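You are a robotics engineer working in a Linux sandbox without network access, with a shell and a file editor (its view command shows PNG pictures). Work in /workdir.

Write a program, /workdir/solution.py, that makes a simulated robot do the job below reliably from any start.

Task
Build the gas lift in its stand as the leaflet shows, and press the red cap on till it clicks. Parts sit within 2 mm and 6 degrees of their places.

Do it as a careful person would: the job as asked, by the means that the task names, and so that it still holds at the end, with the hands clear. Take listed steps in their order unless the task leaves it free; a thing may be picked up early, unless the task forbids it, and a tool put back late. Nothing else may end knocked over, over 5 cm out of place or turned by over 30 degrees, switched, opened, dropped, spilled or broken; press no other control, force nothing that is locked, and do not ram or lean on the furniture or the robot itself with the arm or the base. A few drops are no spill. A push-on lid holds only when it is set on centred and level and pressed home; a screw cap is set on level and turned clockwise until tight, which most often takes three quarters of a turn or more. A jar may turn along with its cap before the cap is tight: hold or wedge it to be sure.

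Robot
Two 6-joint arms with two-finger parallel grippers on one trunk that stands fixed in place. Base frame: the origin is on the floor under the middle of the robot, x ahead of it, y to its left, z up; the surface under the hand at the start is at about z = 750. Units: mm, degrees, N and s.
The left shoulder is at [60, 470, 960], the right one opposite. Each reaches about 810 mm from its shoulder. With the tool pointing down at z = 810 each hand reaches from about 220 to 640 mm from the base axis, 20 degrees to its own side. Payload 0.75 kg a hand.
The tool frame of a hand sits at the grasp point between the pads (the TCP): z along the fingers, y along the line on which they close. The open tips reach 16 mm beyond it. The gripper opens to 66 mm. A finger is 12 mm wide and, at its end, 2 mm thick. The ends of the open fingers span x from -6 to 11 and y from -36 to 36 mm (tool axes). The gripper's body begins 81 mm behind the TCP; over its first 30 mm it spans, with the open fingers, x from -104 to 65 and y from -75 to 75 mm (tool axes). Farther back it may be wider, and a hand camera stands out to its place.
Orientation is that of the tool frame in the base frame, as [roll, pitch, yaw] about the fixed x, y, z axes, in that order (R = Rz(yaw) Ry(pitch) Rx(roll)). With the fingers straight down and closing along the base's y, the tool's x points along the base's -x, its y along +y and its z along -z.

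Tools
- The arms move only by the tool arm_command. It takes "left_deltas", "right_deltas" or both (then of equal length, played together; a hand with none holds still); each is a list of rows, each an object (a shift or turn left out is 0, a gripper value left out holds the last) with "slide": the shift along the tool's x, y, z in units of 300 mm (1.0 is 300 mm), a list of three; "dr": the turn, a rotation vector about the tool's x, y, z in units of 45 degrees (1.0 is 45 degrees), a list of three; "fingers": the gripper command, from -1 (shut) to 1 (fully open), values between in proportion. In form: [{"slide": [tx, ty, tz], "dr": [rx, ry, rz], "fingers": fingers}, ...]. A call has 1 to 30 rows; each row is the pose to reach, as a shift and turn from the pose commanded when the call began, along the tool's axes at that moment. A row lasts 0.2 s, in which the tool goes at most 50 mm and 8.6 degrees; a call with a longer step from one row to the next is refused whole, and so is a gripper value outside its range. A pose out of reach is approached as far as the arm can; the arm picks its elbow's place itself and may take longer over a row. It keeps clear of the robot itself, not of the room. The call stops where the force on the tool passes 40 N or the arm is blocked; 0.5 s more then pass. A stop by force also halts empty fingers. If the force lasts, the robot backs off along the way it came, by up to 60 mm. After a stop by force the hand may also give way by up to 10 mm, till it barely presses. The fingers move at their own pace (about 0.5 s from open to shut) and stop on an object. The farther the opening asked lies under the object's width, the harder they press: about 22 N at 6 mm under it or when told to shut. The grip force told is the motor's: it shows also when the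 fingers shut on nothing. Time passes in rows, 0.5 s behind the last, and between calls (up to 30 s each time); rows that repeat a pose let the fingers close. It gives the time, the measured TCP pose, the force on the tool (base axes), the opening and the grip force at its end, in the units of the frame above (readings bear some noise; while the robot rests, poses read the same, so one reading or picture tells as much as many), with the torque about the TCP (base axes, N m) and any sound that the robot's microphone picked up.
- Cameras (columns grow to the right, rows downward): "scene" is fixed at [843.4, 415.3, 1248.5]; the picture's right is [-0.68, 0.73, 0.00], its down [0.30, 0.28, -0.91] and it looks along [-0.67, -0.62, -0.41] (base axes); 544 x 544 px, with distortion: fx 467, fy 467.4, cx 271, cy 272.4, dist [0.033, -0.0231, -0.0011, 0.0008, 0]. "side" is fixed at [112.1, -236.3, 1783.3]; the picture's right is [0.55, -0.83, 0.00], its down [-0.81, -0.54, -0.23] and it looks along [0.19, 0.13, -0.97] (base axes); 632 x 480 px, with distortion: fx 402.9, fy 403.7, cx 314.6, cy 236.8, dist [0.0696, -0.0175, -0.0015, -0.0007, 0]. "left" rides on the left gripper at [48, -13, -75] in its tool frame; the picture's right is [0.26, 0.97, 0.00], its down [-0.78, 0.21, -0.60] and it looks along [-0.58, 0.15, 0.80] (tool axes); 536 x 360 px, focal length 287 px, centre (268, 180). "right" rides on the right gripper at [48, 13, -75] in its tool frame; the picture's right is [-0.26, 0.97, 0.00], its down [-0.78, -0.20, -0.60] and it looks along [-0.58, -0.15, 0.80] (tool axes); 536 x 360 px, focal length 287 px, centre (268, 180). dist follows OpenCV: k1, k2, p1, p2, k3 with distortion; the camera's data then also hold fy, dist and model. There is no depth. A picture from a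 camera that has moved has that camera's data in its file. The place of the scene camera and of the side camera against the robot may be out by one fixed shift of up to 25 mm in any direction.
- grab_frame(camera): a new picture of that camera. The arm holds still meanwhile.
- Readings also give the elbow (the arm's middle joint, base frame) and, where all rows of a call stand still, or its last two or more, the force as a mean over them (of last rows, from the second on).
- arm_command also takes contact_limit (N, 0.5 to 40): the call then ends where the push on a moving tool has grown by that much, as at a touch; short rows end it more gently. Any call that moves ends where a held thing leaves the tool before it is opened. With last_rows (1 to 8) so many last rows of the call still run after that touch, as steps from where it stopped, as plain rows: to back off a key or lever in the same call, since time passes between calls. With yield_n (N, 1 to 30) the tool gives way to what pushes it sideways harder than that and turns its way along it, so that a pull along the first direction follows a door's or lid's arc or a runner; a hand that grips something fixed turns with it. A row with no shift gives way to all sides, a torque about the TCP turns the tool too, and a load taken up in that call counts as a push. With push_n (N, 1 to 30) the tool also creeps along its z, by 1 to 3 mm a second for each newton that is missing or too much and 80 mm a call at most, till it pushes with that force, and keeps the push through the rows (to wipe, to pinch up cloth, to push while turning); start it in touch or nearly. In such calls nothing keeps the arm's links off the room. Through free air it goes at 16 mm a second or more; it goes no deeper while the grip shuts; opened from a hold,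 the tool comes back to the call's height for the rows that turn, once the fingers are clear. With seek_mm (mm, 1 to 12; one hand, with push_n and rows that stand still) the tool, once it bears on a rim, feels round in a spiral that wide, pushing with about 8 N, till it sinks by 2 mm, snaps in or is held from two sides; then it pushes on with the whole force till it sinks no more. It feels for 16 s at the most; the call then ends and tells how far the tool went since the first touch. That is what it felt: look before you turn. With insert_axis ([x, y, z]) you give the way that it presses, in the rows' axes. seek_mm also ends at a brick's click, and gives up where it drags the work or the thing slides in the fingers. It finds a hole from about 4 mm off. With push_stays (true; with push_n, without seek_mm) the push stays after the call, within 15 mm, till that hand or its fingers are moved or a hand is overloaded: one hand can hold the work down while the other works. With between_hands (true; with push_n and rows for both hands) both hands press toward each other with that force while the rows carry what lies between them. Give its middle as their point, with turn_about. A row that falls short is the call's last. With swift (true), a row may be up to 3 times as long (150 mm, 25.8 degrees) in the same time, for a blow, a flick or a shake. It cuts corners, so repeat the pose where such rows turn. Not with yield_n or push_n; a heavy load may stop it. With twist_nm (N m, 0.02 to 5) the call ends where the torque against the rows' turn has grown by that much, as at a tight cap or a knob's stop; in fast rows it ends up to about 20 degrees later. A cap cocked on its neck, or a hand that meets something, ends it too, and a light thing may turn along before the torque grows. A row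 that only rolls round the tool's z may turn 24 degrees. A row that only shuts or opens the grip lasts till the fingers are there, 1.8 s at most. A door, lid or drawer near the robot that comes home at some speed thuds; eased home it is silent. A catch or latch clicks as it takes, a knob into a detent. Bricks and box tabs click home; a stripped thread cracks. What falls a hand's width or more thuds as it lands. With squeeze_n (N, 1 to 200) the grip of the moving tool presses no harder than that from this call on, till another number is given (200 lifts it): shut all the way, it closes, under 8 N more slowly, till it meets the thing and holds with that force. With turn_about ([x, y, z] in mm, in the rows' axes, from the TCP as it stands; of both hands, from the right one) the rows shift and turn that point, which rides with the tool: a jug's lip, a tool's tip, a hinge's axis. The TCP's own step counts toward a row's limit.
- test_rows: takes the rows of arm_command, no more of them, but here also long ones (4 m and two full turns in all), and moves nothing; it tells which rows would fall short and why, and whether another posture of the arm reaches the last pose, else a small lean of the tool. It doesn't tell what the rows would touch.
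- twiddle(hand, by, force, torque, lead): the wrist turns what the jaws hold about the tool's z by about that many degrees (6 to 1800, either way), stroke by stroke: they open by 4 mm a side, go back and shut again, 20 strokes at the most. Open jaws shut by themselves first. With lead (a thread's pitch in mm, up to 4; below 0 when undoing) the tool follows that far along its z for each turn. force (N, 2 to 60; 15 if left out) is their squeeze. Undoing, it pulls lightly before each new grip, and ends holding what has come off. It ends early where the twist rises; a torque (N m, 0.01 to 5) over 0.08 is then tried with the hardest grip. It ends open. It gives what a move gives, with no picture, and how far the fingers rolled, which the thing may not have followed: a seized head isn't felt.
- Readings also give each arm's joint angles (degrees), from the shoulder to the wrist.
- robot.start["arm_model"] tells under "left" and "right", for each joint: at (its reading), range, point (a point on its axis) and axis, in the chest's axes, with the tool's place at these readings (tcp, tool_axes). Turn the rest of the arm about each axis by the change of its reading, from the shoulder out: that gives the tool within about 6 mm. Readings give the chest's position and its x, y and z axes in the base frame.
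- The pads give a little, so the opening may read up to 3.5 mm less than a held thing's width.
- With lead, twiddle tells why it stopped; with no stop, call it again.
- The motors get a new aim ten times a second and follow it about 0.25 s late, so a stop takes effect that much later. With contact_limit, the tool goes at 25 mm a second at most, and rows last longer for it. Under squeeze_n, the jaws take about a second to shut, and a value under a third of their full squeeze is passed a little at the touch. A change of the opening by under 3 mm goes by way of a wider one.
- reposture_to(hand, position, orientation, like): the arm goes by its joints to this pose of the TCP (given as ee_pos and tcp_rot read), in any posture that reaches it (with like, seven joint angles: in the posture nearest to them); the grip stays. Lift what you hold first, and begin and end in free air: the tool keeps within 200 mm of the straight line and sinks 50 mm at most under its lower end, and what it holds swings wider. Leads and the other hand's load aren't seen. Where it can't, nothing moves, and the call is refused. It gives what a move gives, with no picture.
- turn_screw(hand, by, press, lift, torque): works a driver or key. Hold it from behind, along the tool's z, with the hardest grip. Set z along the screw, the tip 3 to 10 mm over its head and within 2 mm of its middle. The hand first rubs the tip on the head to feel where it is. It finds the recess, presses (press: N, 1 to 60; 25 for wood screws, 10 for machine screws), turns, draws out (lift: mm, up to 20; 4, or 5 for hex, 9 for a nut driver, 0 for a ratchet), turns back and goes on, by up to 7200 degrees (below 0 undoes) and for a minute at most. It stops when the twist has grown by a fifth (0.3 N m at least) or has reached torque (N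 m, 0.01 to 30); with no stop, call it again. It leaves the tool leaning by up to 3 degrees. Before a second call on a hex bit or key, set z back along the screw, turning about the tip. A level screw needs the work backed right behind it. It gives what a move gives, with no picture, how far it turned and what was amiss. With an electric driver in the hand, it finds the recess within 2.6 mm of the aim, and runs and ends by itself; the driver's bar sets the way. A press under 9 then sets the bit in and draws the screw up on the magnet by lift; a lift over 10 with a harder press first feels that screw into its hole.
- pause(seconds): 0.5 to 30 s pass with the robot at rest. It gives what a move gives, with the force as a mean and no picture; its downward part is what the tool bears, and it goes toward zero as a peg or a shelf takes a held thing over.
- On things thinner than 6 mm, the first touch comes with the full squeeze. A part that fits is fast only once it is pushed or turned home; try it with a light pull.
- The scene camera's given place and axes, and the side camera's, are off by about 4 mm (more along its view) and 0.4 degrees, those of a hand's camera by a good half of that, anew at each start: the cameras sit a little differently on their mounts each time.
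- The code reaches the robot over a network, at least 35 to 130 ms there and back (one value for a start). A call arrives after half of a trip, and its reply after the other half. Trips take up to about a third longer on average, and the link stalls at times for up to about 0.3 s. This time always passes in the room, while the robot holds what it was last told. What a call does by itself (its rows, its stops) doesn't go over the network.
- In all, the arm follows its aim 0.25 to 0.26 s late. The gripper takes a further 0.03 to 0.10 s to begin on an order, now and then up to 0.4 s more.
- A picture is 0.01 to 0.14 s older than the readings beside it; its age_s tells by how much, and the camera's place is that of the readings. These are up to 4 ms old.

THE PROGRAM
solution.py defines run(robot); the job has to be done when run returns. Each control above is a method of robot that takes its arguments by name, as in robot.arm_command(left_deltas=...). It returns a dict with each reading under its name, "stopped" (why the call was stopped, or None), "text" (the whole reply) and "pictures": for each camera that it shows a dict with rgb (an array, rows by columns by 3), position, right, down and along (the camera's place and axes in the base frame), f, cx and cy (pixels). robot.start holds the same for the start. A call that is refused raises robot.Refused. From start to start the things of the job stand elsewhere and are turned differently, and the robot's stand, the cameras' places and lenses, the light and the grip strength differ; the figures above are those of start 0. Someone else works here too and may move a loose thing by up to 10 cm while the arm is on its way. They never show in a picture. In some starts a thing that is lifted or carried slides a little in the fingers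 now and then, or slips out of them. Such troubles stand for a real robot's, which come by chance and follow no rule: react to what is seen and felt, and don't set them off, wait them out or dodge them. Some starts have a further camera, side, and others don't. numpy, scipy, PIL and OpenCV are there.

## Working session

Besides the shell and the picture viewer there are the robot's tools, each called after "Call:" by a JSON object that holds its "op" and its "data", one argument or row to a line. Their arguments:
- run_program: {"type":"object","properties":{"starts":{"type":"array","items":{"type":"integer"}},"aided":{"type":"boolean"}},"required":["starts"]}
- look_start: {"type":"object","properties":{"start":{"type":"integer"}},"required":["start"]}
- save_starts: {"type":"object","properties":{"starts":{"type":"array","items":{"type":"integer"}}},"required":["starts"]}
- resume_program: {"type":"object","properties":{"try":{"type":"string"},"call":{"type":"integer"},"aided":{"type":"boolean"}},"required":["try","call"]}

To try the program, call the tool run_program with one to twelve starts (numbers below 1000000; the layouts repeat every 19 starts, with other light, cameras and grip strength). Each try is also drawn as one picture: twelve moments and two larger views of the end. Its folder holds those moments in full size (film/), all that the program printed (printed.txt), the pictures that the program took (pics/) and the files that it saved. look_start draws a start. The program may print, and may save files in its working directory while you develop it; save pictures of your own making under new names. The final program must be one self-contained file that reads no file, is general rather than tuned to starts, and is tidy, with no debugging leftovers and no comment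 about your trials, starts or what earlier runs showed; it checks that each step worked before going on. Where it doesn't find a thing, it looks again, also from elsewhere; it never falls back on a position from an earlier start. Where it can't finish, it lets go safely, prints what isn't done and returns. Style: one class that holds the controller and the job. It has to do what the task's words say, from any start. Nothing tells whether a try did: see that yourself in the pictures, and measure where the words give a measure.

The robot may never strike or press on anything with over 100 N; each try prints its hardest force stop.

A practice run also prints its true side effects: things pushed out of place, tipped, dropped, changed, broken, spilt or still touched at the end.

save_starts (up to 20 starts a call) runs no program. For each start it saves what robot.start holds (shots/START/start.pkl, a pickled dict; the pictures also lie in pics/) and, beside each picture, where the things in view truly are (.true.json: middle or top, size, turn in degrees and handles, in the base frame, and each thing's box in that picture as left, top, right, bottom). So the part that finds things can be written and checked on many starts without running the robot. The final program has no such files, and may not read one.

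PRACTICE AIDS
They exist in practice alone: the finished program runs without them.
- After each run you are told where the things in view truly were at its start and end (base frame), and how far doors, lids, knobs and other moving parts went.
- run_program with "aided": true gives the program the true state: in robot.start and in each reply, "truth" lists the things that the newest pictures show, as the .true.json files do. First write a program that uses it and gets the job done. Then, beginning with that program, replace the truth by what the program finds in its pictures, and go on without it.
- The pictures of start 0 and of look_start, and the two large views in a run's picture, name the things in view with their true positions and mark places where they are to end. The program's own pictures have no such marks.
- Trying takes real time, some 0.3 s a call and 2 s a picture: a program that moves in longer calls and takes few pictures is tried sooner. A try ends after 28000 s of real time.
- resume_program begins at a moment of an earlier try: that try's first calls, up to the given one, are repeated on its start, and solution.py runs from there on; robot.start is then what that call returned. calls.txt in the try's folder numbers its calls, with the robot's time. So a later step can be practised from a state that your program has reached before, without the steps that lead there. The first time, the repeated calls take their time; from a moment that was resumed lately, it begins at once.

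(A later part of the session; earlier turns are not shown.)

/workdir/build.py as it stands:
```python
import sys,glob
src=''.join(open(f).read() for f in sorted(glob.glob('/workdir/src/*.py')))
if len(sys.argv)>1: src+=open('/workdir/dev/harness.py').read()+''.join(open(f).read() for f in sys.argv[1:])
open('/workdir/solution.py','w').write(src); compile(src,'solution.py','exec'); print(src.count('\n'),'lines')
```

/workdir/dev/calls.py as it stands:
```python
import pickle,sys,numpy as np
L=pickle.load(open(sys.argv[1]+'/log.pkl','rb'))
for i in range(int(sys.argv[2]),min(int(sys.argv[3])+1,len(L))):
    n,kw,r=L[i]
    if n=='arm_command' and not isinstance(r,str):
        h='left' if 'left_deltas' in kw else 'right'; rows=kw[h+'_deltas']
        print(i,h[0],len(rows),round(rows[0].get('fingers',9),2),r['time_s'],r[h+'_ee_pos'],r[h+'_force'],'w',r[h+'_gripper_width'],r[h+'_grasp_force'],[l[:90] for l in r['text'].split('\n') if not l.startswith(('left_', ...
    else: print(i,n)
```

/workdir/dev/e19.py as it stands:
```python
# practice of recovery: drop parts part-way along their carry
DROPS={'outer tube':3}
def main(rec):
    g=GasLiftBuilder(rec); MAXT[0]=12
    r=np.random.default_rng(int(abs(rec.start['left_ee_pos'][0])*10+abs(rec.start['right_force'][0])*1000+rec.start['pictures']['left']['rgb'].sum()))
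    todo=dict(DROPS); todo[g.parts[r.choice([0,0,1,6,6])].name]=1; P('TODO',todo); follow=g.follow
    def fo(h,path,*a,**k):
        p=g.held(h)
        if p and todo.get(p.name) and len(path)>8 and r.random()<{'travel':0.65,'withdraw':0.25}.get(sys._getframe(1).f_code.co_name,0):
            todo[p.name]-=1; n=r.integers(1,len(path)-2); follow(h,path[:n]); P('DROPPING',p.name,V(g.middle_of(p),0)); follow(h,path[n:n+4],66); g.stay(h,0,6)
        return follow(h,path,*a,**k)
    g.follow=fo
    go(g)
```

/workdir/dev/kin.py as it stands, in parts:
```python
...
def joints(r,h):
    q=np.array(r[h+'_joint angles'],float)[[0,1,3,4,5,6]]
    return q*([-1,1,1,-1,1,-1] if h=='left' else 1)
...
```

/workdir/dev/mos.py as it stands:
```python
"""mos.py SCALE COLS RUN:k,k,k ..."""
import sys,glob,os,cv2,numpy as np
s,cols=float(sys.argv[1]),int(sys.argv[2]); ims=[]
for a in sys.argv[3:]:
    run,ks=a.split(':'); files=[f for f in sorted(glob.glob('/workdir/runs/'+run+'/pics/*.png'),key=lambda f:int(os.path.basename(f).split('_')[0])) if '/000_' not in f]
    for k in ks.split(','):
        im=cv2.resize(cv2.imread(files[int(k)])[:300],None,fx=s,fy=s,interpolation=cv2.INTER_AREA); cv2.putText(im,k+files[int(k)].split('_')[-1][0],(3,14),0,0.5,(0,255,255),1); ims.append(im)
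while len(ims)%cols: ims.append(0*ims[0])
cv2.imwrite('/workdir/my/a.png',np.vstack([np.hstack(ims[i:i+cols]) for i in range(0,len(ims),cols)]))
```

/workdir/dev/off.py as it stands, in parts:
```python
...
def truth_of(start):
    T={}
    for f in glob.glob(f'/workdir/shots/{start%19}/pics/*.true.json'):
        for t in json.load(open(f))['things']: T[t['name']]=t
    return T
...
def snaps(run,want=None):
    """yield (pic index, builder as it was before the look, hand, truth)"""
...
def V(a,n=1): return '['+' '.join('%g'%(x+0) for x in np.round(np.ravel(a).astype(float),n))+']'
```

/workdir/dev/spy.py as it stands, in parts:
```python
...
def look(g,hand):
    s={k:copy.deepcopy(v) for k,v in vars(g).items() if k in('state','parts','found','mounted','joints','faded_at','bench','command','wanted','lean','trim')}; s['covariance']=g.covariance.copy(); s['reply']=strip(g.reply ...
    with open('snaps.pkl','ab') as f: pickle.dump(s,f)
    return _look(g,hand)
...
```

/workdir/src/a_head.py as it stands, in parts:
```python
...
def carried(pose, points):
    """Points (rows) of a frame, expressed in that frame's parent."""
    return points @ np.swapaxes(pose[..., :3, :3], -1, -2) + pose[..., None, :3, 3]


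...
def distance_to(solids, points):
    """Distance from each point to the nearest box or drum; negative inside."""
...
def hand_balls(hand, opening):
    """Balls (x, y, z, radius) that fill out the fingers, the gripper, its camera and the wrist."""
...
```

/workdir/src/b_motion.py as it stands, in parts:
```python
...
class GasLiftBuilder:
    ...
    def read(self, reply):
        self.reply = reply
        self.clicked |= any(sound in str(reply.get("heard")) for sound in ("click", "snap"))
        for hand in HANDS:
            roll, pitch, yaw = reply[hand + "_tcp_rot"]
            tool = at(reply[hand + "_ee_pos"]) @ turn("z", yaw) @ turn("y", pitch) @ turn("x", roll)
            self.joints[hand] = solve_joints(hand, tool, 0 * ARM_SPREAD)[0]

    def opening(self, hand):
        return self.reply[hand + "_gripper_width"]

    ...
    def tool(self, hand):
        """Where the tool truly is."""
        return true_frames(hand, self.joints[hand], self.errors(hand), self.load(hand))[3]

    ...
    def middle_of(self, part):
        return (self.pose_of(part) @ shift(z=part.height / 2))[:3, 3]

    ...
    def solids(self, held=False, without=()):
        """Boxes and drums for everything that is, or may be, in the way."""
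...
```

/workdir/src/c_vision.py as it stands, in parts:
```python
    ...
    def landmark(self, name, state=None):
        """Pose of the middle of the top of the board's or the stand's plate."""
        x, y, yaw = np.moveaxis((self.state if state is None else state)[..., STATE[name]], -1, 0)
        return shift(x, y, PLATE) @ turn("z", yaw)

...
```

```bash
cd /workdir && sed -i '1a import sys' dev/e19.py && python build.py dev/spy.py dev/e19.py && python -m pyflakes solution.py 2>&1 | head -5; grep -B3 -A6 -E "slid through|slipped" runs/029_start181/out.txt | cut -c1-140 | head -24; grep -B4 -A3 "isn't where" runs/029_start184/out.txt | cut -c1-140
```

```text
1739 lines
python3.13: No module named pyflakes
#60 p24 confirm 0.64 m[51.7 -231.9 89.6]/0 t[51 -232 89]/0 b 
#63 p24 sink 6..0 -> None F[3.5 3.9 3.9 4.5 2.4] lag[-0.5 -0.5 -1.6]
#67 p24 sink 44..0 -> 44.3 F[3.9 3.9 4.5 2.4 3 7.9] lag[2.3 1.6 3.6]
#71 p24 pick TROUBLE the gas cylinder slid through the fingers [0.64 0.64]
#73 p24 === gas cylinder right pitch -20  q[51 14 114 -13 38 39]
#75 p25 confirm 0.54 m[51.1 -233.1 89.6]/0 t[50 -233 89]/0  
#77 p26 confirm 0.66 m[50.8 -233 89.6]/0 t[50 -233 89]/0 b 
#81 p26 sink 6..0 -> None F[3.2 4.2 2.5 2.5 4.2 3.4] lag[-0.3 0 0.2]
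#84 p27 cg [0.61 0.61] w27.1 [36.2 -0.4 98.7][-19.8 0.2] m[50.7 -234.3 137.7]/0 t[49 -235 137]/0 b
#87 p28 cg [0.63 0.63] w27.1 [36.6 -0.3 98.7][-20.1 0.1] m[-2.2 -0.4 142.9]/1 t[-3 -1 144]/0 s
--
#274 p65 confirm 0.72 m[2.3 -136.4 51.2]/0 t[2 -137 51]/0 b 
#278 p65 sink 6..0 -> None F[2.9 3.5 3.3 3.3 2.2 2.6] lag[-0.9 -0.2 -0.9]
  #280 STOPPED stopped in row 7 (left hand): the held thing left the tool; the commanded pose is now the measured one
#280 p65 pick TROUBLE the outer tube slipped out of the fingers [0.72 0.72]
#307 p76 search tube [296 -56 813]/0 [0.72 0.7 0.16]
#307 p76 === outer tube left pitch -10  q[-66 44 62 0 66 4]
#310 p77 confirm 0.73 m[-1.1 -134.9 51.1]/0 t[-1 -135 51]/0 b 
#312 p78 confirm 0.71 m[-1.2 -135.1 51.3]/0 t[-1 -135 51]/0 b 
#315 p78 sink 6..0 -> None F[2.6 2.3 3.3 3.3 3.4 2.9] lag[-0.2 -0.5 1]
#318 p79 cg [0.71 0.71] w48.0 [21.6 -0.5 101.1][-10.4 0.4] m[-3.4 -131.1 92.1]/2 t[-3 -131 91]/1 b
#91 p29 === rubber buffer right pitch 10  q[67 48 72 4 67 23]
  #93 MOVED rubber buffer [251.0, -17.0, 758.0] [249.0, -2.0, 758.0] 1
#93 p30 confirm 0.74 m[-114.5 -8 -4]/0 t[-114 2 -4]/1 bs 
  #95 MOVED rubber buffer [249.0, -2.0, 758.0] [244.0, 41.0, 758.0] 0
#95 p31 confirm TROUBLE the rubber buffer isn't where it was [0.03 0.03]
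#123 p43 search buffer [248 33 758]/1 [0.37 0.12 0.42]
#123 p43 === rubber buffer right pitch 10  q[68 48 72 10 53 117]
#125 p44 confirm 0.72 m[-119.2 48.6 -3.9]/1 t[-119 45 -4]/0 s?b 
```

Call:
{"op": "run_program", "data": {
  "starts": [198,199,200,201,202,203,204,205],
  "aided": true
}}

```text
start 198: the program ran to its end; ended at 898 s after 384 calls; force stops 7, the hardest at 50 N; side effects: seat is still touched; picture: runs/030_start198/film.png
truly, at the start (base frame, mm): gas lift stand middle [418.0, 70.0, 771.0], turned 89.0 degrees; gas cylinder middle [508.0, -82.0, 851.0], turned -89.0 degrees; rubber buffer middle [523.0, -2.0, 758.0], turned -101.0 degrees; bearing washer middle [424.0, -139.0, 771.0], turned -89.0 degrees; ball cage middle [425.0, -204.0, 772.0], turned -89.0 degrees; bearing washer middle [426.0, -269.0, 771.0], turned -89.0 degrees; outer tube middle [489.0, -211.0, 825.0], turned -159.0 degrees; retaining cap middle [420.0, -361.0, 759.0], turned -123.0 degrees; gas lift parts board middle [469.0, -173.0, 766.0], turned -89.0 degrees; screw middle [636.0, 224.0, 821.0], turned -90.0 degrees
truly, at the end (base frame, mm): gas lift stand middle [418.0, 70.0, 771.0], turned 89.0 degrees; gas cylinder middle [418.0, 70.0, 855.0], turned -82.0 degrees; rubber buffer middle [558.0, 44.0, 758.0], turned -94.0 degrees; bearing washer middle [424.0, -139.0, 771.0], turned -89.0 degrees; ball cage middle [425.0, -204.0, 772.0], turned -89.0 degrees; bearing washer middle [426.0, -269.0, 771.0], turned -89.0 degrees; outer tube middle [489.0, -211.0, 825.0], turned -159.0 degrees; retaining cap middle [420.0, -361.0, 759.0], turned -123.0 degrees; screw middle [636.0, 224.0, 821.0], turned -90.0 degrees; gas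 lift leaflet middle [770.0, -10.0, 963.0], turned -90.0 degrees; gas lift parts board middle [469.0, -173.0, 766.0], turned -89.0 degrees; chair seat middle [828.0, 32.0, 790.0], turned -90.0 degrees; flat screwdriver middle [818.0, -242.0, 764.0], turned 6.0 degrees; screw middle [726.0, 420.0, 770.0], turned 172.0 degrees; screw tray middle [792.0, 399.0, 770.0], turned -90.0 degrees; cross-head screwdriver middle [666.0, 400.0, 764.0], turned -95.0 degrees
truly, parts that move: tension knob turns from 0 (shut) to 2160 (open) degrees: 720 at the start, 720 to 720 on the way, 720 at the end; rocking housing turns from 0 (shut) to 12 (open) degrees: -0 at the start, -0 to -0 on the way, -0 at the end; height lever turns from 0 (shut) to 10 (open) degrees: -0 at the start, -0 to -0 on the way, -0 at the end; gas lift column slides from 0 (shut) to 100 (open) mm: 100 at the start, 100 to 100 on the way, 100 at the end
Trouble: the rubber buffer isn't where it was.
Trouble: the left arm was stopped on its way: stopped in row 7 (left hand): the force on the tool passed its limit at 50 N (the readings are from after the stop); the commanded pose is now the measured one.
Trouble: something is in the way at the rubber buffer.
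Trouble: something is in the way at the rubber buffer.
Trouble: something is in the way at the rubber buffer.
Trouble: something is in the way at the rubber buffer.
Trouble: something is in the way at the rubber buffer.
Trouble: the left arm was stopped on its way: stopped in row 7 (left hand): the force on the tool passed its limit at 40 N (the readings are from after the stop); the commanded pose is now the measured one.
Trouble: something is in the way at the rubber buffer.
Trouble: something is in the way at the rubber buffer.
Trouble: the left arm was stopped on its way: stopped in row 29 (left hand): the force on the tool passed its limit at 40 N (the readings are from after the stop); the commanded pose is now the measured one.
Trouble: the rubber buffer isn't where it was.
solution.py", line 1667, in run
    try: main(rec)
         ~~~~^^^^^
  File "solution.py", line 1739, in main
    go(g)
    ~~^^^
  File "solution.py", line 1725, in go
    g.stand_back=sb; g.pick=pk; g.build(); P('END',[p.name for p in g.undone()],'cpu %.0f'%time.process_time())
                                ~~~~~~~^^
  File "solution.py", line 1622, in build
    self.stand_back()
    ~~~~~~~~~~~~~~~^^
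  File "solution.py", line 1722, in sb
    if n[0]>MAXT[0]: raise SystemError('too many troubles')
                     ^^^^^^^^^^^^^^^^^^^^^^^^^^^^^^^^^^^^^^
SystemError: too many troubles

start 199: the program ran to its end; ended at 1112 s after 557 calls; force stops 0; side effects: none; picture: runs/030_start199/film.png
truly, at the start (base frame, mm): gas lift stand middle [425.0, 71.0, 771.0], turned -137.0 degrees; gas cylinder middle [502.0, -143.0, 851.0], turned -89.0 degrees; rubber buffer middle [463.0, -87.0, 764.0], turned -83.0 degrees; bearing washer middle [418.0, -199.0, 771.0], turned -89.0 degrees; ball cage middle [419.0, -264.0, 772.0], turned -89.0 degrees; bearing washer middle [420.0, -329.0, 771.0], turned -89.0 degrees; outer tube middle [465.0, -410.0, 813.0], turned -96.0 degrees; retaining cap middle [340.0, -142.0, 759.0], turned 18.0 degrees; gas lift parts board middle [464.0, -233.0, 766.0], turned -89.0 degrees; screw middle [636.0, 174.0, 821.0], turned -90.0 degrees; tension knob middle [764.0, -489.0, 846.0], turned to 720.0 degrees (shut 0.0, open 2160.0); flat screwdriver middle [818.0, -292.0, 764.0], turned 6.0 degrees; gas lift leaflet middle [770.0, -60.0, 963.0], turned -90.0 degrees; gas lift column middle [846.0, -484.0, 1078.0], slid to 100.0 (shut 0.0, open 100.0); rocking housing middle [819.0, -485.0, 809.0], turned to -0.0 degrees (shut 0.0, open 12.0)
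truly, at the end (base frame, mm): gas lift stand middle [425.0, 71.0, 771.0], turned -137.0 degrees; gas cylinder middle [426.0, 70.0, 855.0], turned -96.0 degrees; rubber buffer middle [426.0, 70.0, 884.0], turned -86.0 degrees; bearing washer middle [426.0, 71.0, 917.0], turned 37.0 degrees; ball cage middle [426.0, 71.0, 921.0], turned 120.0 degrees; bearing washer middle [426.0, 71.0, 924.0], turned 120.0 degrees; outer tube middle [426.0, 70.0, 867.0], turned -59.0 degrees; retaining cap middle [426.0, 70.0, 940.0], turned 37.0 degrees
truly, parts that move: tension knob turns from 0 (shut) to 2160 (open) degrees: 720 at the start, 720 to 720 on the way, 720 at the end; gas lift column slides from 0 (shut) to 100 (open) mm: 100 at the start, 100 to 100 on the way, 100 at the end; rocking housing turns from 0 (shut) to 12 (open) degrees: -0 at the start, -0 to -0 on the way, -0 at the end; spares carton right bottom flap turns from 90 (shut) to 0 (open) degrees: -0 at the start, -0 to -0 on the way, -0 at the end
Trouble: the outer tube slipped out of the fingers.
Trouble: the outer tube slipped out of the fingers.
Trouble: the outer tube slipped out of the fingers.
The gas lift is built and its cap has clicked.

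start 200: the program ran to its end; ended at 318 s after 129 calls; force stops 0; side effects: none; picture: runs/030_start200/film.png
truly, at the start (base frame, mm): gas lift stand middle [289.0, 82.0, 771.0], turned 9.0 degrees; gas cylinder middle [340.0, -150.0, 851.0], turned -90.0 degrees; rubber buffer middle [245.0, -399.0, 758.0], turned -20.0 degrees; bearing washer middle [255.0, -205.0, 771.0], turned -90.0 degrees; ball cage middle [255.0, -270.0, 772.0], turned -90.0 degrees; bearing washer middle [255.0, -335.0, 771.0], turned -90.0 degrees; outer tube middle [291.0, -55.0, 813.0], turned 72.0 degrees; retaining cap middle [207.0, -240.0, 759.0], turned -140.0 degrees; gas lift leaflet middle [620.0, -60.0, 963.0], turned -90.0 degrees; gas lift parts board middle [300.0, -240.0, 766.0], turned -90.0 degrees; chair seat middle [678.0, -18.0, 790.0], turned -90.0 degrees; tension knob middle [614.0, -489.0, 846.0], turned to 720.0 degrees (shut 0.0, open 2160.0); gas lift column middle [696.0, -484.0, 1078.0], slid to 100.0 (shut 0.0, open 100.0); flat screwdriver middle [668.0, -292.0, 764.0], turned 6.0 degrees; rocking housing middle [669.0, -485.0, 809.0], turned to -0.0 degrees (shut 0.0, open 12.0); screw middle [590.0, 319.0, 769.0], turned -159.0 degrees
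truly, at the end (base frame, mm): gas lift stand middle [289.0, 82.0, 771.0], turned 9.0 degrees; gas cylinder middle [353.0, -59.0, 777.0], turned 42.0 degrees; rubber buffer middle [245.0, -399.0, 758.0], turned -20.0 degrees; bearing washer middle [255.0, -206.0, 771.0], turned -90.0 degrees; ball cage middle [255.0, -271.0, 772.0], turned -90.0 degrees; bearing washer middle [255.0, -336.0, 771.0], turned -90.0 degrees; outer tube middle [291.0, -55.0, 813.0], turned 72.0 degrees; retaining cap middle [207.0, -240.0, 759.0], turned -140.0 degrees; gas lift parts board middle [300.0, -242.0, 766.0], turned -90.0 degrees; cross-head screwdriver middle [516.0, 350.0, 764.0], turned -95.0 degrees
truly, parts that move: tension knob turns from 0 (shut) to 2160 (open) degrees: 720 at the start, 720 to 720 on the way, 720 at the end; gas lift column slides from 0 (shut) to 100 (open) mm: 100 at the start, 100 to 100 on the way, 100 at the end; rocking housing turns from 0 (shut) to 12 (open) degrees: -0 at the start, -0 to -0 on the way, -0 at the end
Trouble: the gas cylinder slipped out of the fingers.
Trouble: neither hand can deal with the gas cylinder.
Trouble: neither hand can deal with the outer tube.
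Trouble: neither hand can deal with the outer tube.
Trouble: neither hand can deal with the outer tube.
Trouble: neither hand can deal with the outer tube.
Trouble: neither hand can deal with the outer tube.
Trouble: neither hand can deal with the outer tube.
Trouble: neither hand can deal with the outer tube.
Trouble: neither hand can deal with the outer tube.
Trouble: neither hand can deal with the outer tube.
Trouble: neither hand can deal with the outer tube.
solution.py", line 1667, in run
    try: main(rec)
         ~~~~^^^^^
  File "solution.py", line 1739, in main
    go(g)
    ~~^^^
  File "solution.py", line 1725, in go
    g.stand_back=sb; g.pick=pk; g.build(); P('END',[p.name for p in g.undone()],'cpu %.0f'%time.process_time())
                                ~~~~~~~^^
  File "solution.py", line 1622, in build
    self.stand_back()
    ~~~~~~~~~~~~~~~^^
  File "solution.py", line 1722, in sb
    if n[0]>MAXT[0]: raise SystemError('too many troubles')
                     ^^^^^^^^^^^^^^^^^^^^^^^^^^^^^^^^^^^^^^
SystemError: too many troubles

start 201: the program ran to its end; ended at 1378 s after 651 calls; force stops 0; side effects: gl tube was dropped, not set down; picture: runs/030_start201/film.png
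truly, at the start (base frame, mm): gas lift stand middle [425.0, 225.0, 771.0], turned -82.0 degrees; gas cylinder middle [425.0, -13.0, 851.0], turned -90.0 degrees; rubber buffer middle [373.0, -3.0, 770.0], turned 18.0 degrees; bearing washer middle [340.0, -68.0, 771.0], turned -90.0 degrees; ball cage middle [340.0, -133.0, 772.0], turned -90.0 degrees; bearing washer middle [340.0, -198.0, 771.0], turned -90.0 degrees; outer tube middle [514.0, -303.0, 775.0], turned 34.0 degrees; retaining cap middle [336.0, 72.0, 759.0], turned 54.0 degrees; gas lift parts board middle [385.0, -103.0, 766.0], turned -90.0 degrees; screw middle [586.0, 324.0, 821.0], turned -90.0 degrees; gas lift leaflet middle [720.0, 90.0, 963.0], turned -90.0 degrees; screw middle [713.0, 316.0, 821.0], turned -90.0 degrees; tension knob middle [714.0, -339.0, 846.0], turned to 720.0 degrees (shut 0.0, open 2160.0); flat screwdriver middle [768.0, -142.0, 764.0], turned 6.0 degrees
truly, at the end (base frame, mm): gas lift stand middle [425.0, 225.0, 771.0], turned -82.0 degrees; gas cylinder middle [424.0, 225.0, 855.0], turned -41.0 degrees; rubber buffer middle [424.0, 225.0, 884.0], turned 75.0 degrees; bearing washer middle [424.0, 225.0, 917.0], turned -121.0 degrees; ball cage middle [424.0, 225.0, 921.0], turned 13.0 degrees; bearing washer middle [424.0, 225.0, 924.0], turned 23.0 degrees; outer tube middle [424.0, 224.0, 867.0], turned -129.0 degrees; retaining cap middle [424.0, 225.0, 940.0], turned 73.0 degrees; screw middle [586.0, 324.0, 821.0], turned -90.0 degrees
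truly, parts that move: tension knob turns from 0 (shut) to 2160 (open) degrees: 720 at the start, 720 to 720 on the way, 720 at the end; gas lift column slides from 0 (shut) to 100 (open) mm: 100 at the start, 100 to 100 on the way, 100 at the end; rocking housing turns from 0 (shut) to 12 (open) degrees: -0 at the start, -0 to -0 on the way, -0 at the end; height lever turns from 0 (shut) to 10 (open) degrees: -0 at the start, -0 to -0 on the way, -0 at the end
Trouble: the outer tube slipped out of the fingers.
Trouble: the outer tube slipped out of the fingers.
Trouble: neither hand can deal with the outer tube.
Trouble: the outer tube slipped out of the fingers.
Trouble: the outer tube slipped out of the fingers.
Trouble: the red cap isn't where it was.
The gas lift is built and its cap has clicked.

start 202: the program ran to its end; ended at 1272 s after 633 calls; force stops 0; side effects: none; picture: runs/030_start202/film.png
truly, at the start (base frame, mm): gas lift stand middle [441.0, 235.0, 771.0], turned -134.0 degrees; gas cylinder middle [490.0, 50.0, 851.0], turned -90.0 degrees; rubber buffer middle [344.0, -33.0, 758.0], turned -61.0 degrees; bearing washer middle [405.0, -5.0, 771.0], turned -90.0 degrees; ball cage middle [405.0, -70.0, 772.0], turned -90.0 degrees; bearing washer middle [405.0, -135.0, 771.0], turned -90.0 degrees; outer tube middle [484.0, -231.0, 813.0], turned -142.0 degrees; retaining cap middle [354.0, -131.0, 759.0], turned -42.0 degrees; gas lift parts board middle [450.0, -40.0, 766.0], turned -90.0 degrees; screw middle [636.0, 374.0, 821.0], turned -90.0 degrees; gas lift leaflet middle [770.0, 140.0, 963.0], turned -90.0 degrees
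truly, at the end (base frame, mm): gas lift stand middle [441.0, 235.0, 771.0], turned -134.0 degrees; gas cylinder middle [441.0, 234.0, 855.0], turned -69.0 degrees; rubber buffer middle [440.0, 234.0, 884.0], turned 26.0 degrees; bearing washer middle [441.0, 235.0, 917.0], turned -129.0 degrees; ball cage middle [441.0, 234.0, 921.0], turned -144.0 degrees; bearing washer middle [441.0, 234.0, 924.0], turned -114.0 degrees; outer tube middle [440.0, 234.0, 867.0], turned -68.0 degrees; retaining cap middle [441.0, 234.0, 940.0], turned 16.0 degrees; screw middle [636.0, 374.0, 821.0], turned -90.0 degrees
truly, parts that move: tension knob turns from 0 (shut) to 2160 (open) degrees: 720 at the start, 720 to 720 on the way, 720 at the end; rocking housing turns from 0 (shut) to 12 (open) degrees: -0 at the start, -0 to -0 on the way, -0 at the end; gas lift column slides from 0 (shut) to 100 (open) mm: 100 at the start, 100 to 100 on the way, 100 at the end; height lever turns from 0 (shut) to 10 (open) degrees: -0 at the start, -0 to -0 on the way, -0 at the end
Trouble: the gas cylinder slipped out of the fingers.
Trouble: the outer tube slipped out of the fingers.
Trouble: the outer tube slipped out of the fingers.
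Trouble: the outer tube slipped out of the fingers.
The gas lift is built and its cap has clicked.

start 203: the program ran to its end; ended at 840 s after 416 calls; force stops 0; side effects: none; picture: runs/030_start203/film.png
truly, at the start (base frame, mm): gas lift stand middle [363.0, -4.0, 771.0], turned 174.0 degrees; gas cylinder middle [376.0, -137.0, 851.0], turned -89.0 degrees; rubber buffer middle [251.0, -17.0, 758.0], turned 134.0 degrees; bearing washer middle [292.0, -193.0, 771.0], turned -89.0 degrees; ball cage middle [293.0, -258.0, 772.0], turned -89.0 degrees; bearing washer middle [294.0, -323.0, 771.0], turned -89.0 degrees; outer tube middle [393.0, -192.0, 825.0], turned 178.0 degrees; retaining cap middle [408.0, -259.0, 771.0], turned -7.0 degrees; screw middle [536.0, 174.0, 821.0], turned -90.0 degrees; tension knob middle [664.0, -489.0, 846.0], turned to 720.0 degrees (shut 0.0, open 2160.0); gas lift column middle [746.0, -484.0, 1078.0], slid to 100.0 (shut 0.0, open 100.0); gas lift leaflet middle [670.0, -60.0, 963.0], turned -90.0 degrees; gas lift parts board middle [337.0, -228.0, 766.0], turned -89.0 degrees; flat screwdriver middle [718.0, -292.0, 764.0], turned 6.0 degrees; rocking housing middle [719.0, -485.0, 809.0], turned to -0.0 degrees (shut 0.0, open 12.0); tilt mechanism middle [730.0, -485.0, 773.0], turned -87.0 degrees
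truly, at the end (base frame, mm): gas lift stand middle [363.0, -4.0, 771.0], turned 174.0 degrees; gas cylinder middle [364.0, -4.0, 855.0], turned -98.0 degrees; rubber buffer middle [364.0, -3.0, 884.0], turned 14.0 degrees; bearing washer middle [364.0, -3.0, 917.0], turned -39.0 degrees; ball cage middle [364.0, -3.0, 921.0], turned -37.0 degrees; bearing washer middle [364.0, -3.0, 924.0], turned -157.0 degrees; outer tube middle [363.0, -4.0, 867.0], turned 169.0 degrees; retaining cap middle [454.0, -232.0, 761.0], turned -180.0 degrees; gas lift parts board middle [337.0, -229.0, 766.0], turned -89.0 degrees; gas lift leaflet middle [670.0, -60.0, 963.0], turned -90.0 degrees; flat screwdriver middle [718.0, -292.0, 764.0], turned 6.0 degrees; tension knob middle [664.0, -489.0, 846.0], turned to 720.0 degrees (shut 0.0, open 2160.0); gas lift column middle [746.0, -484.0, 1078.0], slid to 100.0 (shut 0.0, open 100.0); rocking housing middle [719.0, -485.0, 809.0], turned to -0.0 degrees (shut 0.0, open 12.0); chair seat middle [728.0, -18.0, 790.0], turned -90.0 degrees; cross-head screwdriver middle [566.0, 350.0, 764.0], turned -95.0 degrees
truly, parts that move: tension knob turns from 0 (shut) to 2160 (open) degrees: 720 at the start, 720 to 720 on the way, 720 at the end; gas lift column slides from 0 (shut) to 100 (open) mm: 100 at the start, 100 to 100 on the way, 100 at the end; rocking housing turns from 0 (shut) to 12 (open) degrees: -0 at the start, -0 to -0 on the way, -0 at the end
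Trouble: the outer tube slipped out of the fingers.
Trouble: the red cap slipped out of the fingers.
Trouble: neither hand can deal with the red cap.
Trouble: neither hand can deal with the red cap.
Trouble: neither hand gets at the red cap.
Trouble: neither hand gets at the red cap.
Trouble: neither hand gets at the red cap.
Trouble: neither hand gets at the red cap.
Trouble: neither hand gets at the red cap.
Trouble: neither hand gets at the red cap.
Trouble: neither hand gets at the red cap.
Trouble: neither hand gets at the red cap.
solution.py", line 1667, in run
    try: main(rec)
         ~~~~^^^^^
  File "solution.py", line 1739, in main
    go(g)
    ~~^^^
  File "solution.py", line 1725, in go
    g.stand_back=sb; g.pick=pk; g.build(); P('END',[p.name for p in g.undone()],'cpu %.0f'%time.process_time())
                                ~~~~~~~^^
  File "solution.py", line 1622, in build
    self.stand_back()
    ~~~~~~~~~~~~~~~^^
  File "solution.py", line 1722, in sb
    if n[0]>MAXT[0]: raise SystemError('too many troubles')
                     ^^^^^^^^^^^^^^^^^^^^^^^^^^^^^^^^^^^^^^
SystemError: too many troubles

start 204: the program ran to its end; ended at 1329 s after 663 calls; force stops 0; side effects: none; picture: runs/030_start204/film.png
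truly, at the start (base frame, mm): gas lift stand middle [313.0, 231.0, 771.0], turned 92.0 degrees; gas cylinder middle [387.0, 3.0, 851.0], turned -89.0 degrees; rubber buffer middle [282.0, 36.0, 770.0], turned 128.0 degrees; bearing washer middle [303.0, -53.0, 771.0], turned -89.0 degrees; ball cage middle [303.0, -118.0, 772.0], turned -89.0 degrees; bearing washer middle [304.0, -183.0, 771.0], turned -89.0 degrees; outer tube middle [413.0, -263.0, 813.0], turned -23.0 degrees; retaining cap middle [391.0, -131.0, 771.0], turned 97.0 degrees; gas lift parts board middle [348.0, -88.0, 766.0], turned -89.0 degrees; screw middle [536.0, 324.0, 821.0], turned -90.0 degrees; gas lift leaflet middle [670.0, 90.0, 963.0], turned -90.0 degrees; flat screwdriver middle [718.0, -142.0, 764.0], turned 6.0 degrees; tension knob middle [664.0, -339.0, 846.0], turned to 720.0 degrees (shut 0.0, open 2160.0)
truly, at the end (base frame, mm): gas lift stand middle [313.0, 231.0, 771.0], turned 92.0 degrees; gas cylinder middle [313.0, 231.0, 855.0], turned -77.0 degrees; rubber buffer middle [312.0, 231.0, 884.0], turned 149.0 degrees; bearing washer middle [313.0, 231.0, 917.0], turned -132.0 degrees; ball cage middle [313.0, 231.0, 921.0], turned -153.0 degrees; bearing washer middle [313.0, 231.0, 924.0], turned -123.0 degrees; outer tube middle [312.0, 230.0, 867.0], turned 168.0 degrees; retaining cap middle [313.0, 231.0, 940.0], turned -178.0 degrees; screw middle [536.0, 324.0, 821.0], turned -90.0 degrees; gas lift column middle [746.0, -334.0, 1078.0], slid to 100.0 (shut 0.0, open 100.0); tension knob middle [664.0, -339.0, 846.0], turned to 720.0 degrees (shut 0.0, open 2160.0)
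truly, parts that move: tension knob turns from 0 (shut) to 2160 (open) degrees: 720 at the start, 720 to 720 on the way, 720 at the end; gas lift column slides from 0 (shut) to 100 (open) mm: 100 at the start, 100 to 100 on the way, 100 at the end; rocking housing turns from 0 (shut) to 12 (open) degrees: -0 at the start, -0 to -0 on the way, -0 at the end; height lever turns from 0 (shut) to 10 (open) degrees: -0 at the start, -0 to -0 on the way, -0 at the end
Trouble: the gas cylinder slipped out of the fingers.
Trouble: the outer tube slipped out of the fingers.
Trouble: the outer tube slipped out of the fingers.
Trouble: the outer tube slipped out of the fingers.
The gas lift is built and its cap has clicked.

start 205: the program ran to its end; ended at 1254 s after 596 calls; force stops 1, the hardest at 40 N; side effects: none; picture: runs/030_start205/film.png
truly, at the start (base frame, mm): gas lift stand middle [369.0, 228.0, 771.0], turned 3.0 degrees; gas cylinder middle [365.0, 11.0, 851.0], turned -85.0 degrees; rubber buffer middle [332.0, 112.0, 758.0], turned 141.0 degrees; bearing washer middle [286.0, -51.0, 771.0], turned -85.0 degrees; ball cage middle [292.0, -116.0, 772.0], turned -85.0 degrees; bearing washer middle [298.0, -181.0, 771.0], turned -85.0 degrees; outer tube middle [356.0, -112.0, 825.0], turned -107.0 degrees; retaining cap middle [365.0, -277.0, 759.0], turned -110.0 degrees; gas lift parts board middle [334.0, -82.0, 766.0], turned -85.0 degrees; screw middle [536.0, 324.0, 821.0], turned -90.0 degrees; gas lift leaflet middle [670.0, 90.0, 963.0], turned -90.0 degrees; flat screwdriver middle [718.0, -142.0, 764.0], turned 6.0 degrees; chair seat middle [728.0, 132.0, 790.0], turned -90.0 degrees; tension knob middle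 [664.0, -339.0, 846.0], turned to 720.0 degrees (shut 0.0, open 2160.0)
truly, at the end (base frame, mm): gas lift stand middle [369.0, 228.0, 771.0], turned 3.0 degrees; gas cylinder middle [368.0, 228.0, 855.0], turned -68.0 degrees; rubber buffer middle [368.0, 228.0, 884.0], turned 158.0 degrees; bearing washer middle [368.0, 228.0, 917.0], turned -7.0 degrees; ball cage middle [369.0, 228.0, 921.0], turned -137.0 degrees; bearing washer middle [368.0, 228.0, 924.0], turned 56.0 degrees; outer tube middle [368.0, 227.0, 867.0], turned 151.0 degrees; retaining cap middle [587.0, -386.0, 761.0], turned 163.0 degrees; tension knob middle [664.0, -339.0, 846.0], turned to 720.0 degrees (shut 0.0, open 2160.0); gas lift column middle [746.0, -334.0, 1078.0], slid to 100.0 (shut 0.0, open 100.0); rocking housing middle [719.0, -335.0, 809.0], turned to -0.0 degrees (shut 0.0, open 12.0); tilt mechanism middle [730.0, -335.0, 773.0], turned -87.0 degrees; height lever middle [739.0, -542.0, 800.0], turned to -0.0 degrees (shut 0.0, open 10.0); flat screwdriver middle [718.0, -142.0, 764.0], turned 6.0 degrees; screw middle [536.0, 324.0, 821.0], turned -90.0 degrees; gas lift parts board middle [332.0, -82.0, 766.0], turned -85.0 degrees
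truly, parts that move: tension knob turns from 0 (shut) to 2160 (open) degrees: 720 at the start, 720 to 720 on the way, 720 at the end; gas lift column slides from 0 (shut) to 100 (open) mm: 100 at the start, 100 to 100 on the way, 100 at the end; rocking housing turns from 0 (shut) to 12 (open) degrees: -0 at the start, -0 to -0 on the way, -0 at the end; height lever turns from 0 (shut) to 10 (open) degrees: -0 at the start, -0 to -0 on the way, -0 at the end
Trouble: the rubber buffer slipped out of the fingers.
Trouble: something is in the way at the ball cage.
Trouble: something is in the way at the upper washer.
Trouble: the right arm was stopped on its way: stopped in row 16 (right hand): the force on the tool passed its limit at 40 N (the readings are from after the stop); the commanded pose is now the measured one.
Trouble: the upper washer doesn't lie as it seemed to.
Trouble: neither hand can deal with the outer tube.
Trouble: the outer tube slipped out of the fingers.
Trouble: the red cap isn't where it was.
Trouble: neither hand can deal with the red cap.
Trouble: neither hand gets at the red cap.
Trouble: neither hand gets at the red cap.
Trouble: neither hand gets at the red cap.
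solution.py", line 1667, in run
    try: main(rec)
         ~~~~^^^^^
  File "solution.py", line 1739, in main
    go(g)
    ~~^^^
  File "solution.py", line 1725, in go
    g.stand_back=sb; g.pick=pk; g.build(); P('END',[p.name for p in g.undone()],'cpu %.0f'%time.process_time())
                                ~~~~~~~^^
  File "solution.py", line 1622, in build
    self.stand_back()
    ~~~~~~~~~~~~~~~^^
  File "solution.py", line 1722, in sb
    if n[0]>MAXT[0]: raise SystemError('too many troubles')
                     ^^^^^^^^^^^^^^^^^^^^^^^^^^^^^^^^^^^^^^
SystemError: too many troubles
```

```bash
cd /workdir && grep -A16 -m1 "MOVED" runs/030_start198/out.txt | cut -c1-150; grep -A12 -m1 "DROPPING rubber" runs/030_start205/out.txt | cut -c1-130;  grep -B4 -A3 -E "in the way|was stopped" runs/030_start205/out.txt | cut -c1-130 | head -40
```

```text
  #95 MOVED rubber buffer [523.0, -2.0, 758.0] [558.0, 44.0, 758.0] 0
#95 p30 confirm TROUBLE the rubber buffer isn't where it was [0.05 0.05]
#123 p42 search buffer [558 50 758]/0 [0.5 0.24 0.54]
#123 p42 === rubber buffer left pitch 30  q[-42 54 66 8 29 161]
  #126 STOPPED stopped in row 7 (left hand): the force on the tool passed its limit at 50 N (the readings are from after the stop); the commanded pose
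#126 p42 travel TROUBLE the left arm was stopped on its way: stopped in row 7 (left hand): the force on the tool passed its limit at 50 N (the reading
#128 p42 === rubber buffer left pitch 30  q[-42 54 66 8 29 161]
#131 p43 confirm 0.73 m[140.1 -25.7 -4]/0 t[140 -26 -4]/0 bs 
  #132 STOPPED stopped in row 3 (left hand): the force on the tool passed its limit at 44 N (the readings are from after the stop); the commanded pose
#132 p43 pick TROUBLE something is in the way at the rubber buffer [0.73 0.73]
#161 p55 search buffer [558 49 759]/3 [0.53 0.25 0.62]
#161 p55 === rubber buffer left pitch 30  q[-42 54 66 13 29 157]
#165 p56 confirm 0.73 m[140.6 -25.8 -3.4]/3 t[140 -26 -4]/0 bs 
  #166 STOPPED stopped in row 3 (left hand): the force on the tool passed its limit at 47 N (the readings are from after the stop); the commanded pose
#166 p56 pick TROUBLE something is in the way at the rubber buffer [0.73 0.73]
#195 p68 search buffer [557 48 758]/0 [0.63 0.34 0.65]
#195 p68 === rubber buffer left pitch 30  q[-42 54 64 9 31 159]
DROPPING rubber buffer [372 225 1009]
#115 p35 travel TROUBLE the rubber buffer slipped out of the fingers [0.72 0.72]
#143 p47 search buffer None [0 0 0]
#143 p47 search buffer None [0 0 0]
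#143 p47 search buffer None [0 -0.02 -0.05]
#143 p47 search buffer None [0 -0.02 0]
#148 p49 seated True 0.70 d[0.4 0.4 -1.2] rip m[0 0 122]/0 t[-1 0 122]/0
#148 p49 === lower washer left pitch 10  q[-71 54 58 13 67 94]
#150 p50 confirm 0.65 m[-86.1 -277.7 9]/0 t[-84 -279 9]/0 b rip 1.5
#152 p51 confirm 0.67 m[-86.3 -277.5 9]/0 t[-84 -279 9]/0 b rip 0.7
#155 p51 sink 6..0 -> None F[3.6 2.8 2.4 2.4 1.8 2.7] lag[-0.1 0 1.2]
#158 p52 cg [0.73 0.73] w25.0 [2.4 0.1 14][9.9 0] m[-87.5 -276.4 54.9]/0 t[-85 -277 55]/0 b
#160 p53 cg [0.74 0.74] w25.0 [2.6 0.1 13.7][11.1 0] m[0.1 -1.1 207.2]/1 t[-1 -1 208]/0 sb
#174 p55 cg [0.69 0.68] w25.0 [2.8 0.2 13.5][12.5 0.2] m[-0.2 -0.8 164.1]/1 t[-1 -1 165]/2 sb
#182 p57 seated True 0.68 d[0 -0.4 0.2] rip[nan nan] m[0 0 155]/0 t[-1 0 155]/0
#182 p57 === ball cage left pitch 20  q[-65 58 51 -11 56 -145]
#185 p58 confirm 0.59 m[-80.2 -343.6 10.5]/0 t[-78 -344 10]/0 b rip nan
#187 p58 pick TROUBLE something is in the way at the ball cage [0.59 0.59]
#215 p70 === ball cage left pitch 20  q[-65 58 52 -12 56 -145]
  #218 MOVED outer tube [352.0, -118.0, 825.0] [344.0, -142.0, 827.0] 5
#218 p71 confirm 0.60 m[-80.6 -342.9 10.5]/0 t[-78 -344 10]/0 b rip nan
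--
#249 p78 seated True 0.61 d[0.4 0.5 0.4] rip[7.6 2.9] m[0 0 158.5]/0 t[-1 0 159]/0
#249 p78 === upper washer right pitch -0 relay q[51 24 115 1 40 -1]
#252 p79 confirm 0.67 m[-74.2 -405.5 9]/0 t[-72 -408 9]/0 b rip 0.5
#254 p80 confirm 0.65 m[-74.2 -405.5 9]/0 t[-72 -408 9]/0 b rip 0.4
#255 p80 pick TROUBLE something is in the way at the upper washer [0.65 0.65]
#283 p92 === upper washer right pitch -0 relay q[51 24 115 1 40 -2]
  #284 STOPPED stopped in row 16 (right hand): the force on the tool passed its limit at 40 N (the readings are from after the sto
#284 p92 travel TROUBLE the right arm was stopped on its way: stopped in row 16 (right hand): the force on the tool passed its lim
#286 p92 === upper washer right pitch -0 relay q[51 24 115 1 40 -2]
  #289 MOVED retaining cap [365.0, -277.0, 759.0] [464.0, -325.0, 759.0] 0
#296 p96 search washer [301 -185 773]/51 [0.21 0.35 0.61]
```

```bash
cd /workdir && python dev/calls.py runs/030_start198 124 132 | cut -c1-110; python dev/calls.py runs/030_start205 183 189| cut -c1-110;  python dev/calls.py runs/030_start205 250 256| cut -c1-110; grep MOVED runs/030_start205/out.txt | head -8; python dev/mos.py 0.8 3 030_start198:43,33,35 030_start205:58,71,80
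```

```text
124 r 19 9 289.5 [364.9, -468.7, 1146.2] [0.1, 0.7, -4.8] w 66.0 0.1 
125 l 30 0.18 296.2 [553.2, 93.2, 886.6] [-6.7, 4.9, 1.8] w 39.1 0.1 
126 l 7 0.18 298.2 [544.7, 56.7, 843.5] [1.5, -2.7, 5.0] w 43.4 0.6 ['stops so far: 1, the hardest at 50 N', '
127 l 18 9 302.4 [542.8, 55.9, 1004.6] [0.2, -0.4, -4.6] w 40.0 0.0 ['stops so far: 1, the hardest at 50 N']
128 r 3 9 303.5 [364.2, -469.5, 1148.3] [1.1, 0.2, 0.4] w 66.0 0.0 ['stops so far: 1, the hardest at 50 N']
129 l 26 0.18 311.1 [552.6, 49.3, 848.7] [-22.5, 19.9, 12.1] w 40.3 0.9 ['stops so far: 1, the hardest at 50 N
130 reposture_to
131 grab_frame
132 l 7 9 313.6 [553.0, 48.7, 848.9] [2.7, -2.6, 4.6] w 40.0 0.1 ['stops so far: 2, the hardest at 50 N', 'sto
183 l 30 0.18 399.2 [295.7, -104.9, 875.8] [-5.4, 13.9, 0.0] w 39.0 0.0 
184 l 5 0.18 400.8 [288.1, -107.4, 827.8] [-1.2, 2.2, 2.9] w 38.8 0.0 
185 grab_frame
186 l 7 9 403.3 [293.0, -109.8, 813.2] [-1.7, 3.4, 6.7] w 39.0 0.1 
187 l 7 9 405.3 [296.1, -109.3, 813.4] [1.7, -4.4, 10.6] w 39.0 0.0 
188 l 18 9 409.5 [294.5, -106.6, 952.9] [-6.3, 14.4, -2.5] w 39.0 0.0 
189 r 3 9 410.6 [362.7, -471.5, 1151.3] [0.9, 0.2, 0.6] w 66.0 0.1 
250 l 17 9 528.1 [364.8, 469.4, 1146.2] [0.8, -0.9, -3.7] w 66.0 0.0 
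251 r 15 0.18 531.7 [294.3, -175.9, 829.9] [1.1, 0.7, 2.5] w 39.0 0.0 
252 grab_frame
253 r 7 9 534.3 [297.6, -174.9, 811.7] [0.8, 1.0, 2.9] w 39.0 0.0 
254 grab_frame
255 r 8 9 537.0 [303.2, -168.3, 800.8] [-3.6, -3.2, 22.7] w 39.0 0.1 
256 l 3 9 538.2 [365.0, 469.8, 1148.2] [2.7, 0.0, -2.5] w 66.0 0.0 
  #218 MOVED outer tube [352.0, -118.0, 825.0] [344.0, -142.0, 827.0] 5
  #289 MOVED retaining cap [365.0, -277.0, 759.0] [464.0, -325.0, 759.0] 0
  #425 MOVED outer tube [436.0, -304.0, 775.0] [423.0, -305.0, 775.0] 90
  #425 MOVED retaining cap [464.0, -325.0, 759.0] [587.0, -386.0, 761.0] 87
```

View /workdir/my/a.png

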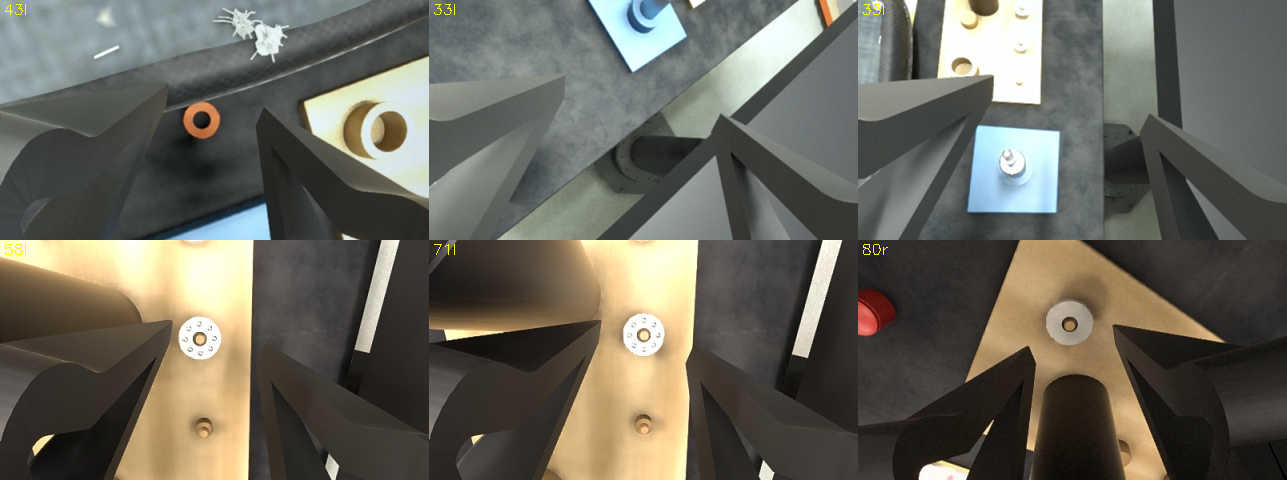

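```bash
cd /workdir && cat > /tmp/t.py <<'EOF'
exec(open('/workdir/dev/off.py').read())
for s in (8,12,13,15):
  T=truth_of(s); print(s,{k:(v.get('middle',v.get('centre')),v.get('size')) for k,v in T.items() if k in('chair seat','gas lift leaflet','tilt mechanism','gas lift parts board','flat screwdriver','tension knob')})
for run,k in (('030_start198',43),('027_start164',72),('030_start205',58),('030_start205',71)):
  for k,g,h,t in snaps('runs/'+run,[k]):
    v=g.look(h); T=g.tool(h); print(run,k,V(T[:3,3]),'x',V(T[:3,0],2),'y',V(T[:3,1],2),'z',V(T[:3,2],2),V(g.joints[h],0),g.seat_front,V(g.bench[:3,3]))
    B=hand_balls(h,g.opening(h)); W=carried(T,B[:,:3])
    for s in g.solids():
      d=distance_to([s],W)-B[:,3]
      if d.min()<25: print('  ',s.name,'%.1f'%d.min(),V(B[d.argmin()]),V(W[d.argmin()]))
    print('  tube',V(g.middle_of(g.parts[5])),[x['centre'] for x in t if x['name'] in('outer tube','gas lift parts board')],V(g.landmark('board')[:3,3]))
EOF
python /tmp/t.py
```

```text
8 {'gas lift parts board': ([469.0, -173.0, 766.0], [270.0, 160.0, 32.0]), 'gas lift leaflet': ([770.0, -10.0, 963.0], [420.0, 193.0, 265.0]), 'flat screwdriver': ([818.0, -242.0, 764.0], [212.0, 33.0, 28.0]), 'tension knob': ([764.0, -439.0, 846.0], None)}
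12 {'gas lift parts board': ([450.0, -40.0, 766.0], [270.0, 160.0, 32.0])}
13 {'gas lift parts board': ([337.0, -228.0, 766.0], [270.0, 160.0, 32.0]), 'gas lift leaflet': ([670.0, -60.0, 963.0], [420.0, 193.0, 265.0]), 'flat screwdriver': ([718.0, -292.0, 764.0], [212.0, 33.0, 28.0]), 'tension knob': ([664.0, -489.0, 846.0], None), 'chair seat': ([728.0, -18.0, 790.0], [473.0, 519.0, 80.0])}
15 {'gas lift parts board': ([334.0, -82.0, 766.0], [270.0, 160.0, 32.0]), 'gas lift leaflet': ([670.0, 90.0, 963.0], [420.0, 193.0, 265.0]), 'flat screwdriver': ([718.0, -142.0, 764.0], [212.0, 33.0, 28.0]), 'tension knob': ([664.0, -339.0, 846.0], None)}
030_start198 43 [554 51.4 841.8] x [0.73 -0.43 0.53] y [-0.51 -0.86 0] z [0.46 -0.27 -0.85] [-42 46 65 7 35 162] 116.0 [470.2 -168.6 762]
   verge 7.6 [7.5 -21.7 15 1.2] [577.4 62.8 833.1]
   gas cylinder 15.3 [-90 0 -122 28] [432.6 123.2 897.2]
   gas cylinder 17.1 [-60 0 -135 28] [448.5 113.9 924.2]
   gas cylinder 18.3 [-60 0 -135 28] [448.5 113.9 924.2]
  tube [493 -205.7 825] [[489.0, -211.0, 825.0], [469.0, -173.0, 766.0]] [471.6 -167.9 762]
027_start164 72 [560.4 183.2 840.8] x [0.94 0.01 0.34] y [0.01 -1 -0.01] z [0.34 0.01 -0.94] [-33 41 73 15 52 139] 116.0 [450.4 -43.1 762]
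   verge -4.1 [7.5 12.4 15 1.2] [572.6 171 829.1]
  tube [484.6 -233.5 813] [[484.0, -231.0, 813.0], [449.0, -41.0, 766.0]] [450.6 -44.8 762]
030_start205 58 [287.2 -114.5 834.1] x [-0.17 -0.92 0.34] y [-0.98 0.18 0] z [-0.06 -0.34 -0.94] [-65 54 50 -11 61 -146] 116.0 [334.1 -85.9 762]
  tube [457.2 264.8 775.8] [[354.0, -118.0, 826.0], [333.0, -81.0, 766.0]] [334.2 -84.5 762]
030_start205 71 [296.3 -110.9 836.2] x [-0.15 -0.92 0.35] y [-0.99 0.16 -0.01] z [-0.05 -0.35 -0.94] [-65 53 51 -11 61 -146] 116.0 [334.1 -85.9 762]
  tube [457.2 264.8 775.8] [[344.0, -142.0, 827.0], [333.0, -81.0, 766.0]] [334.2 -85.1 762]
```

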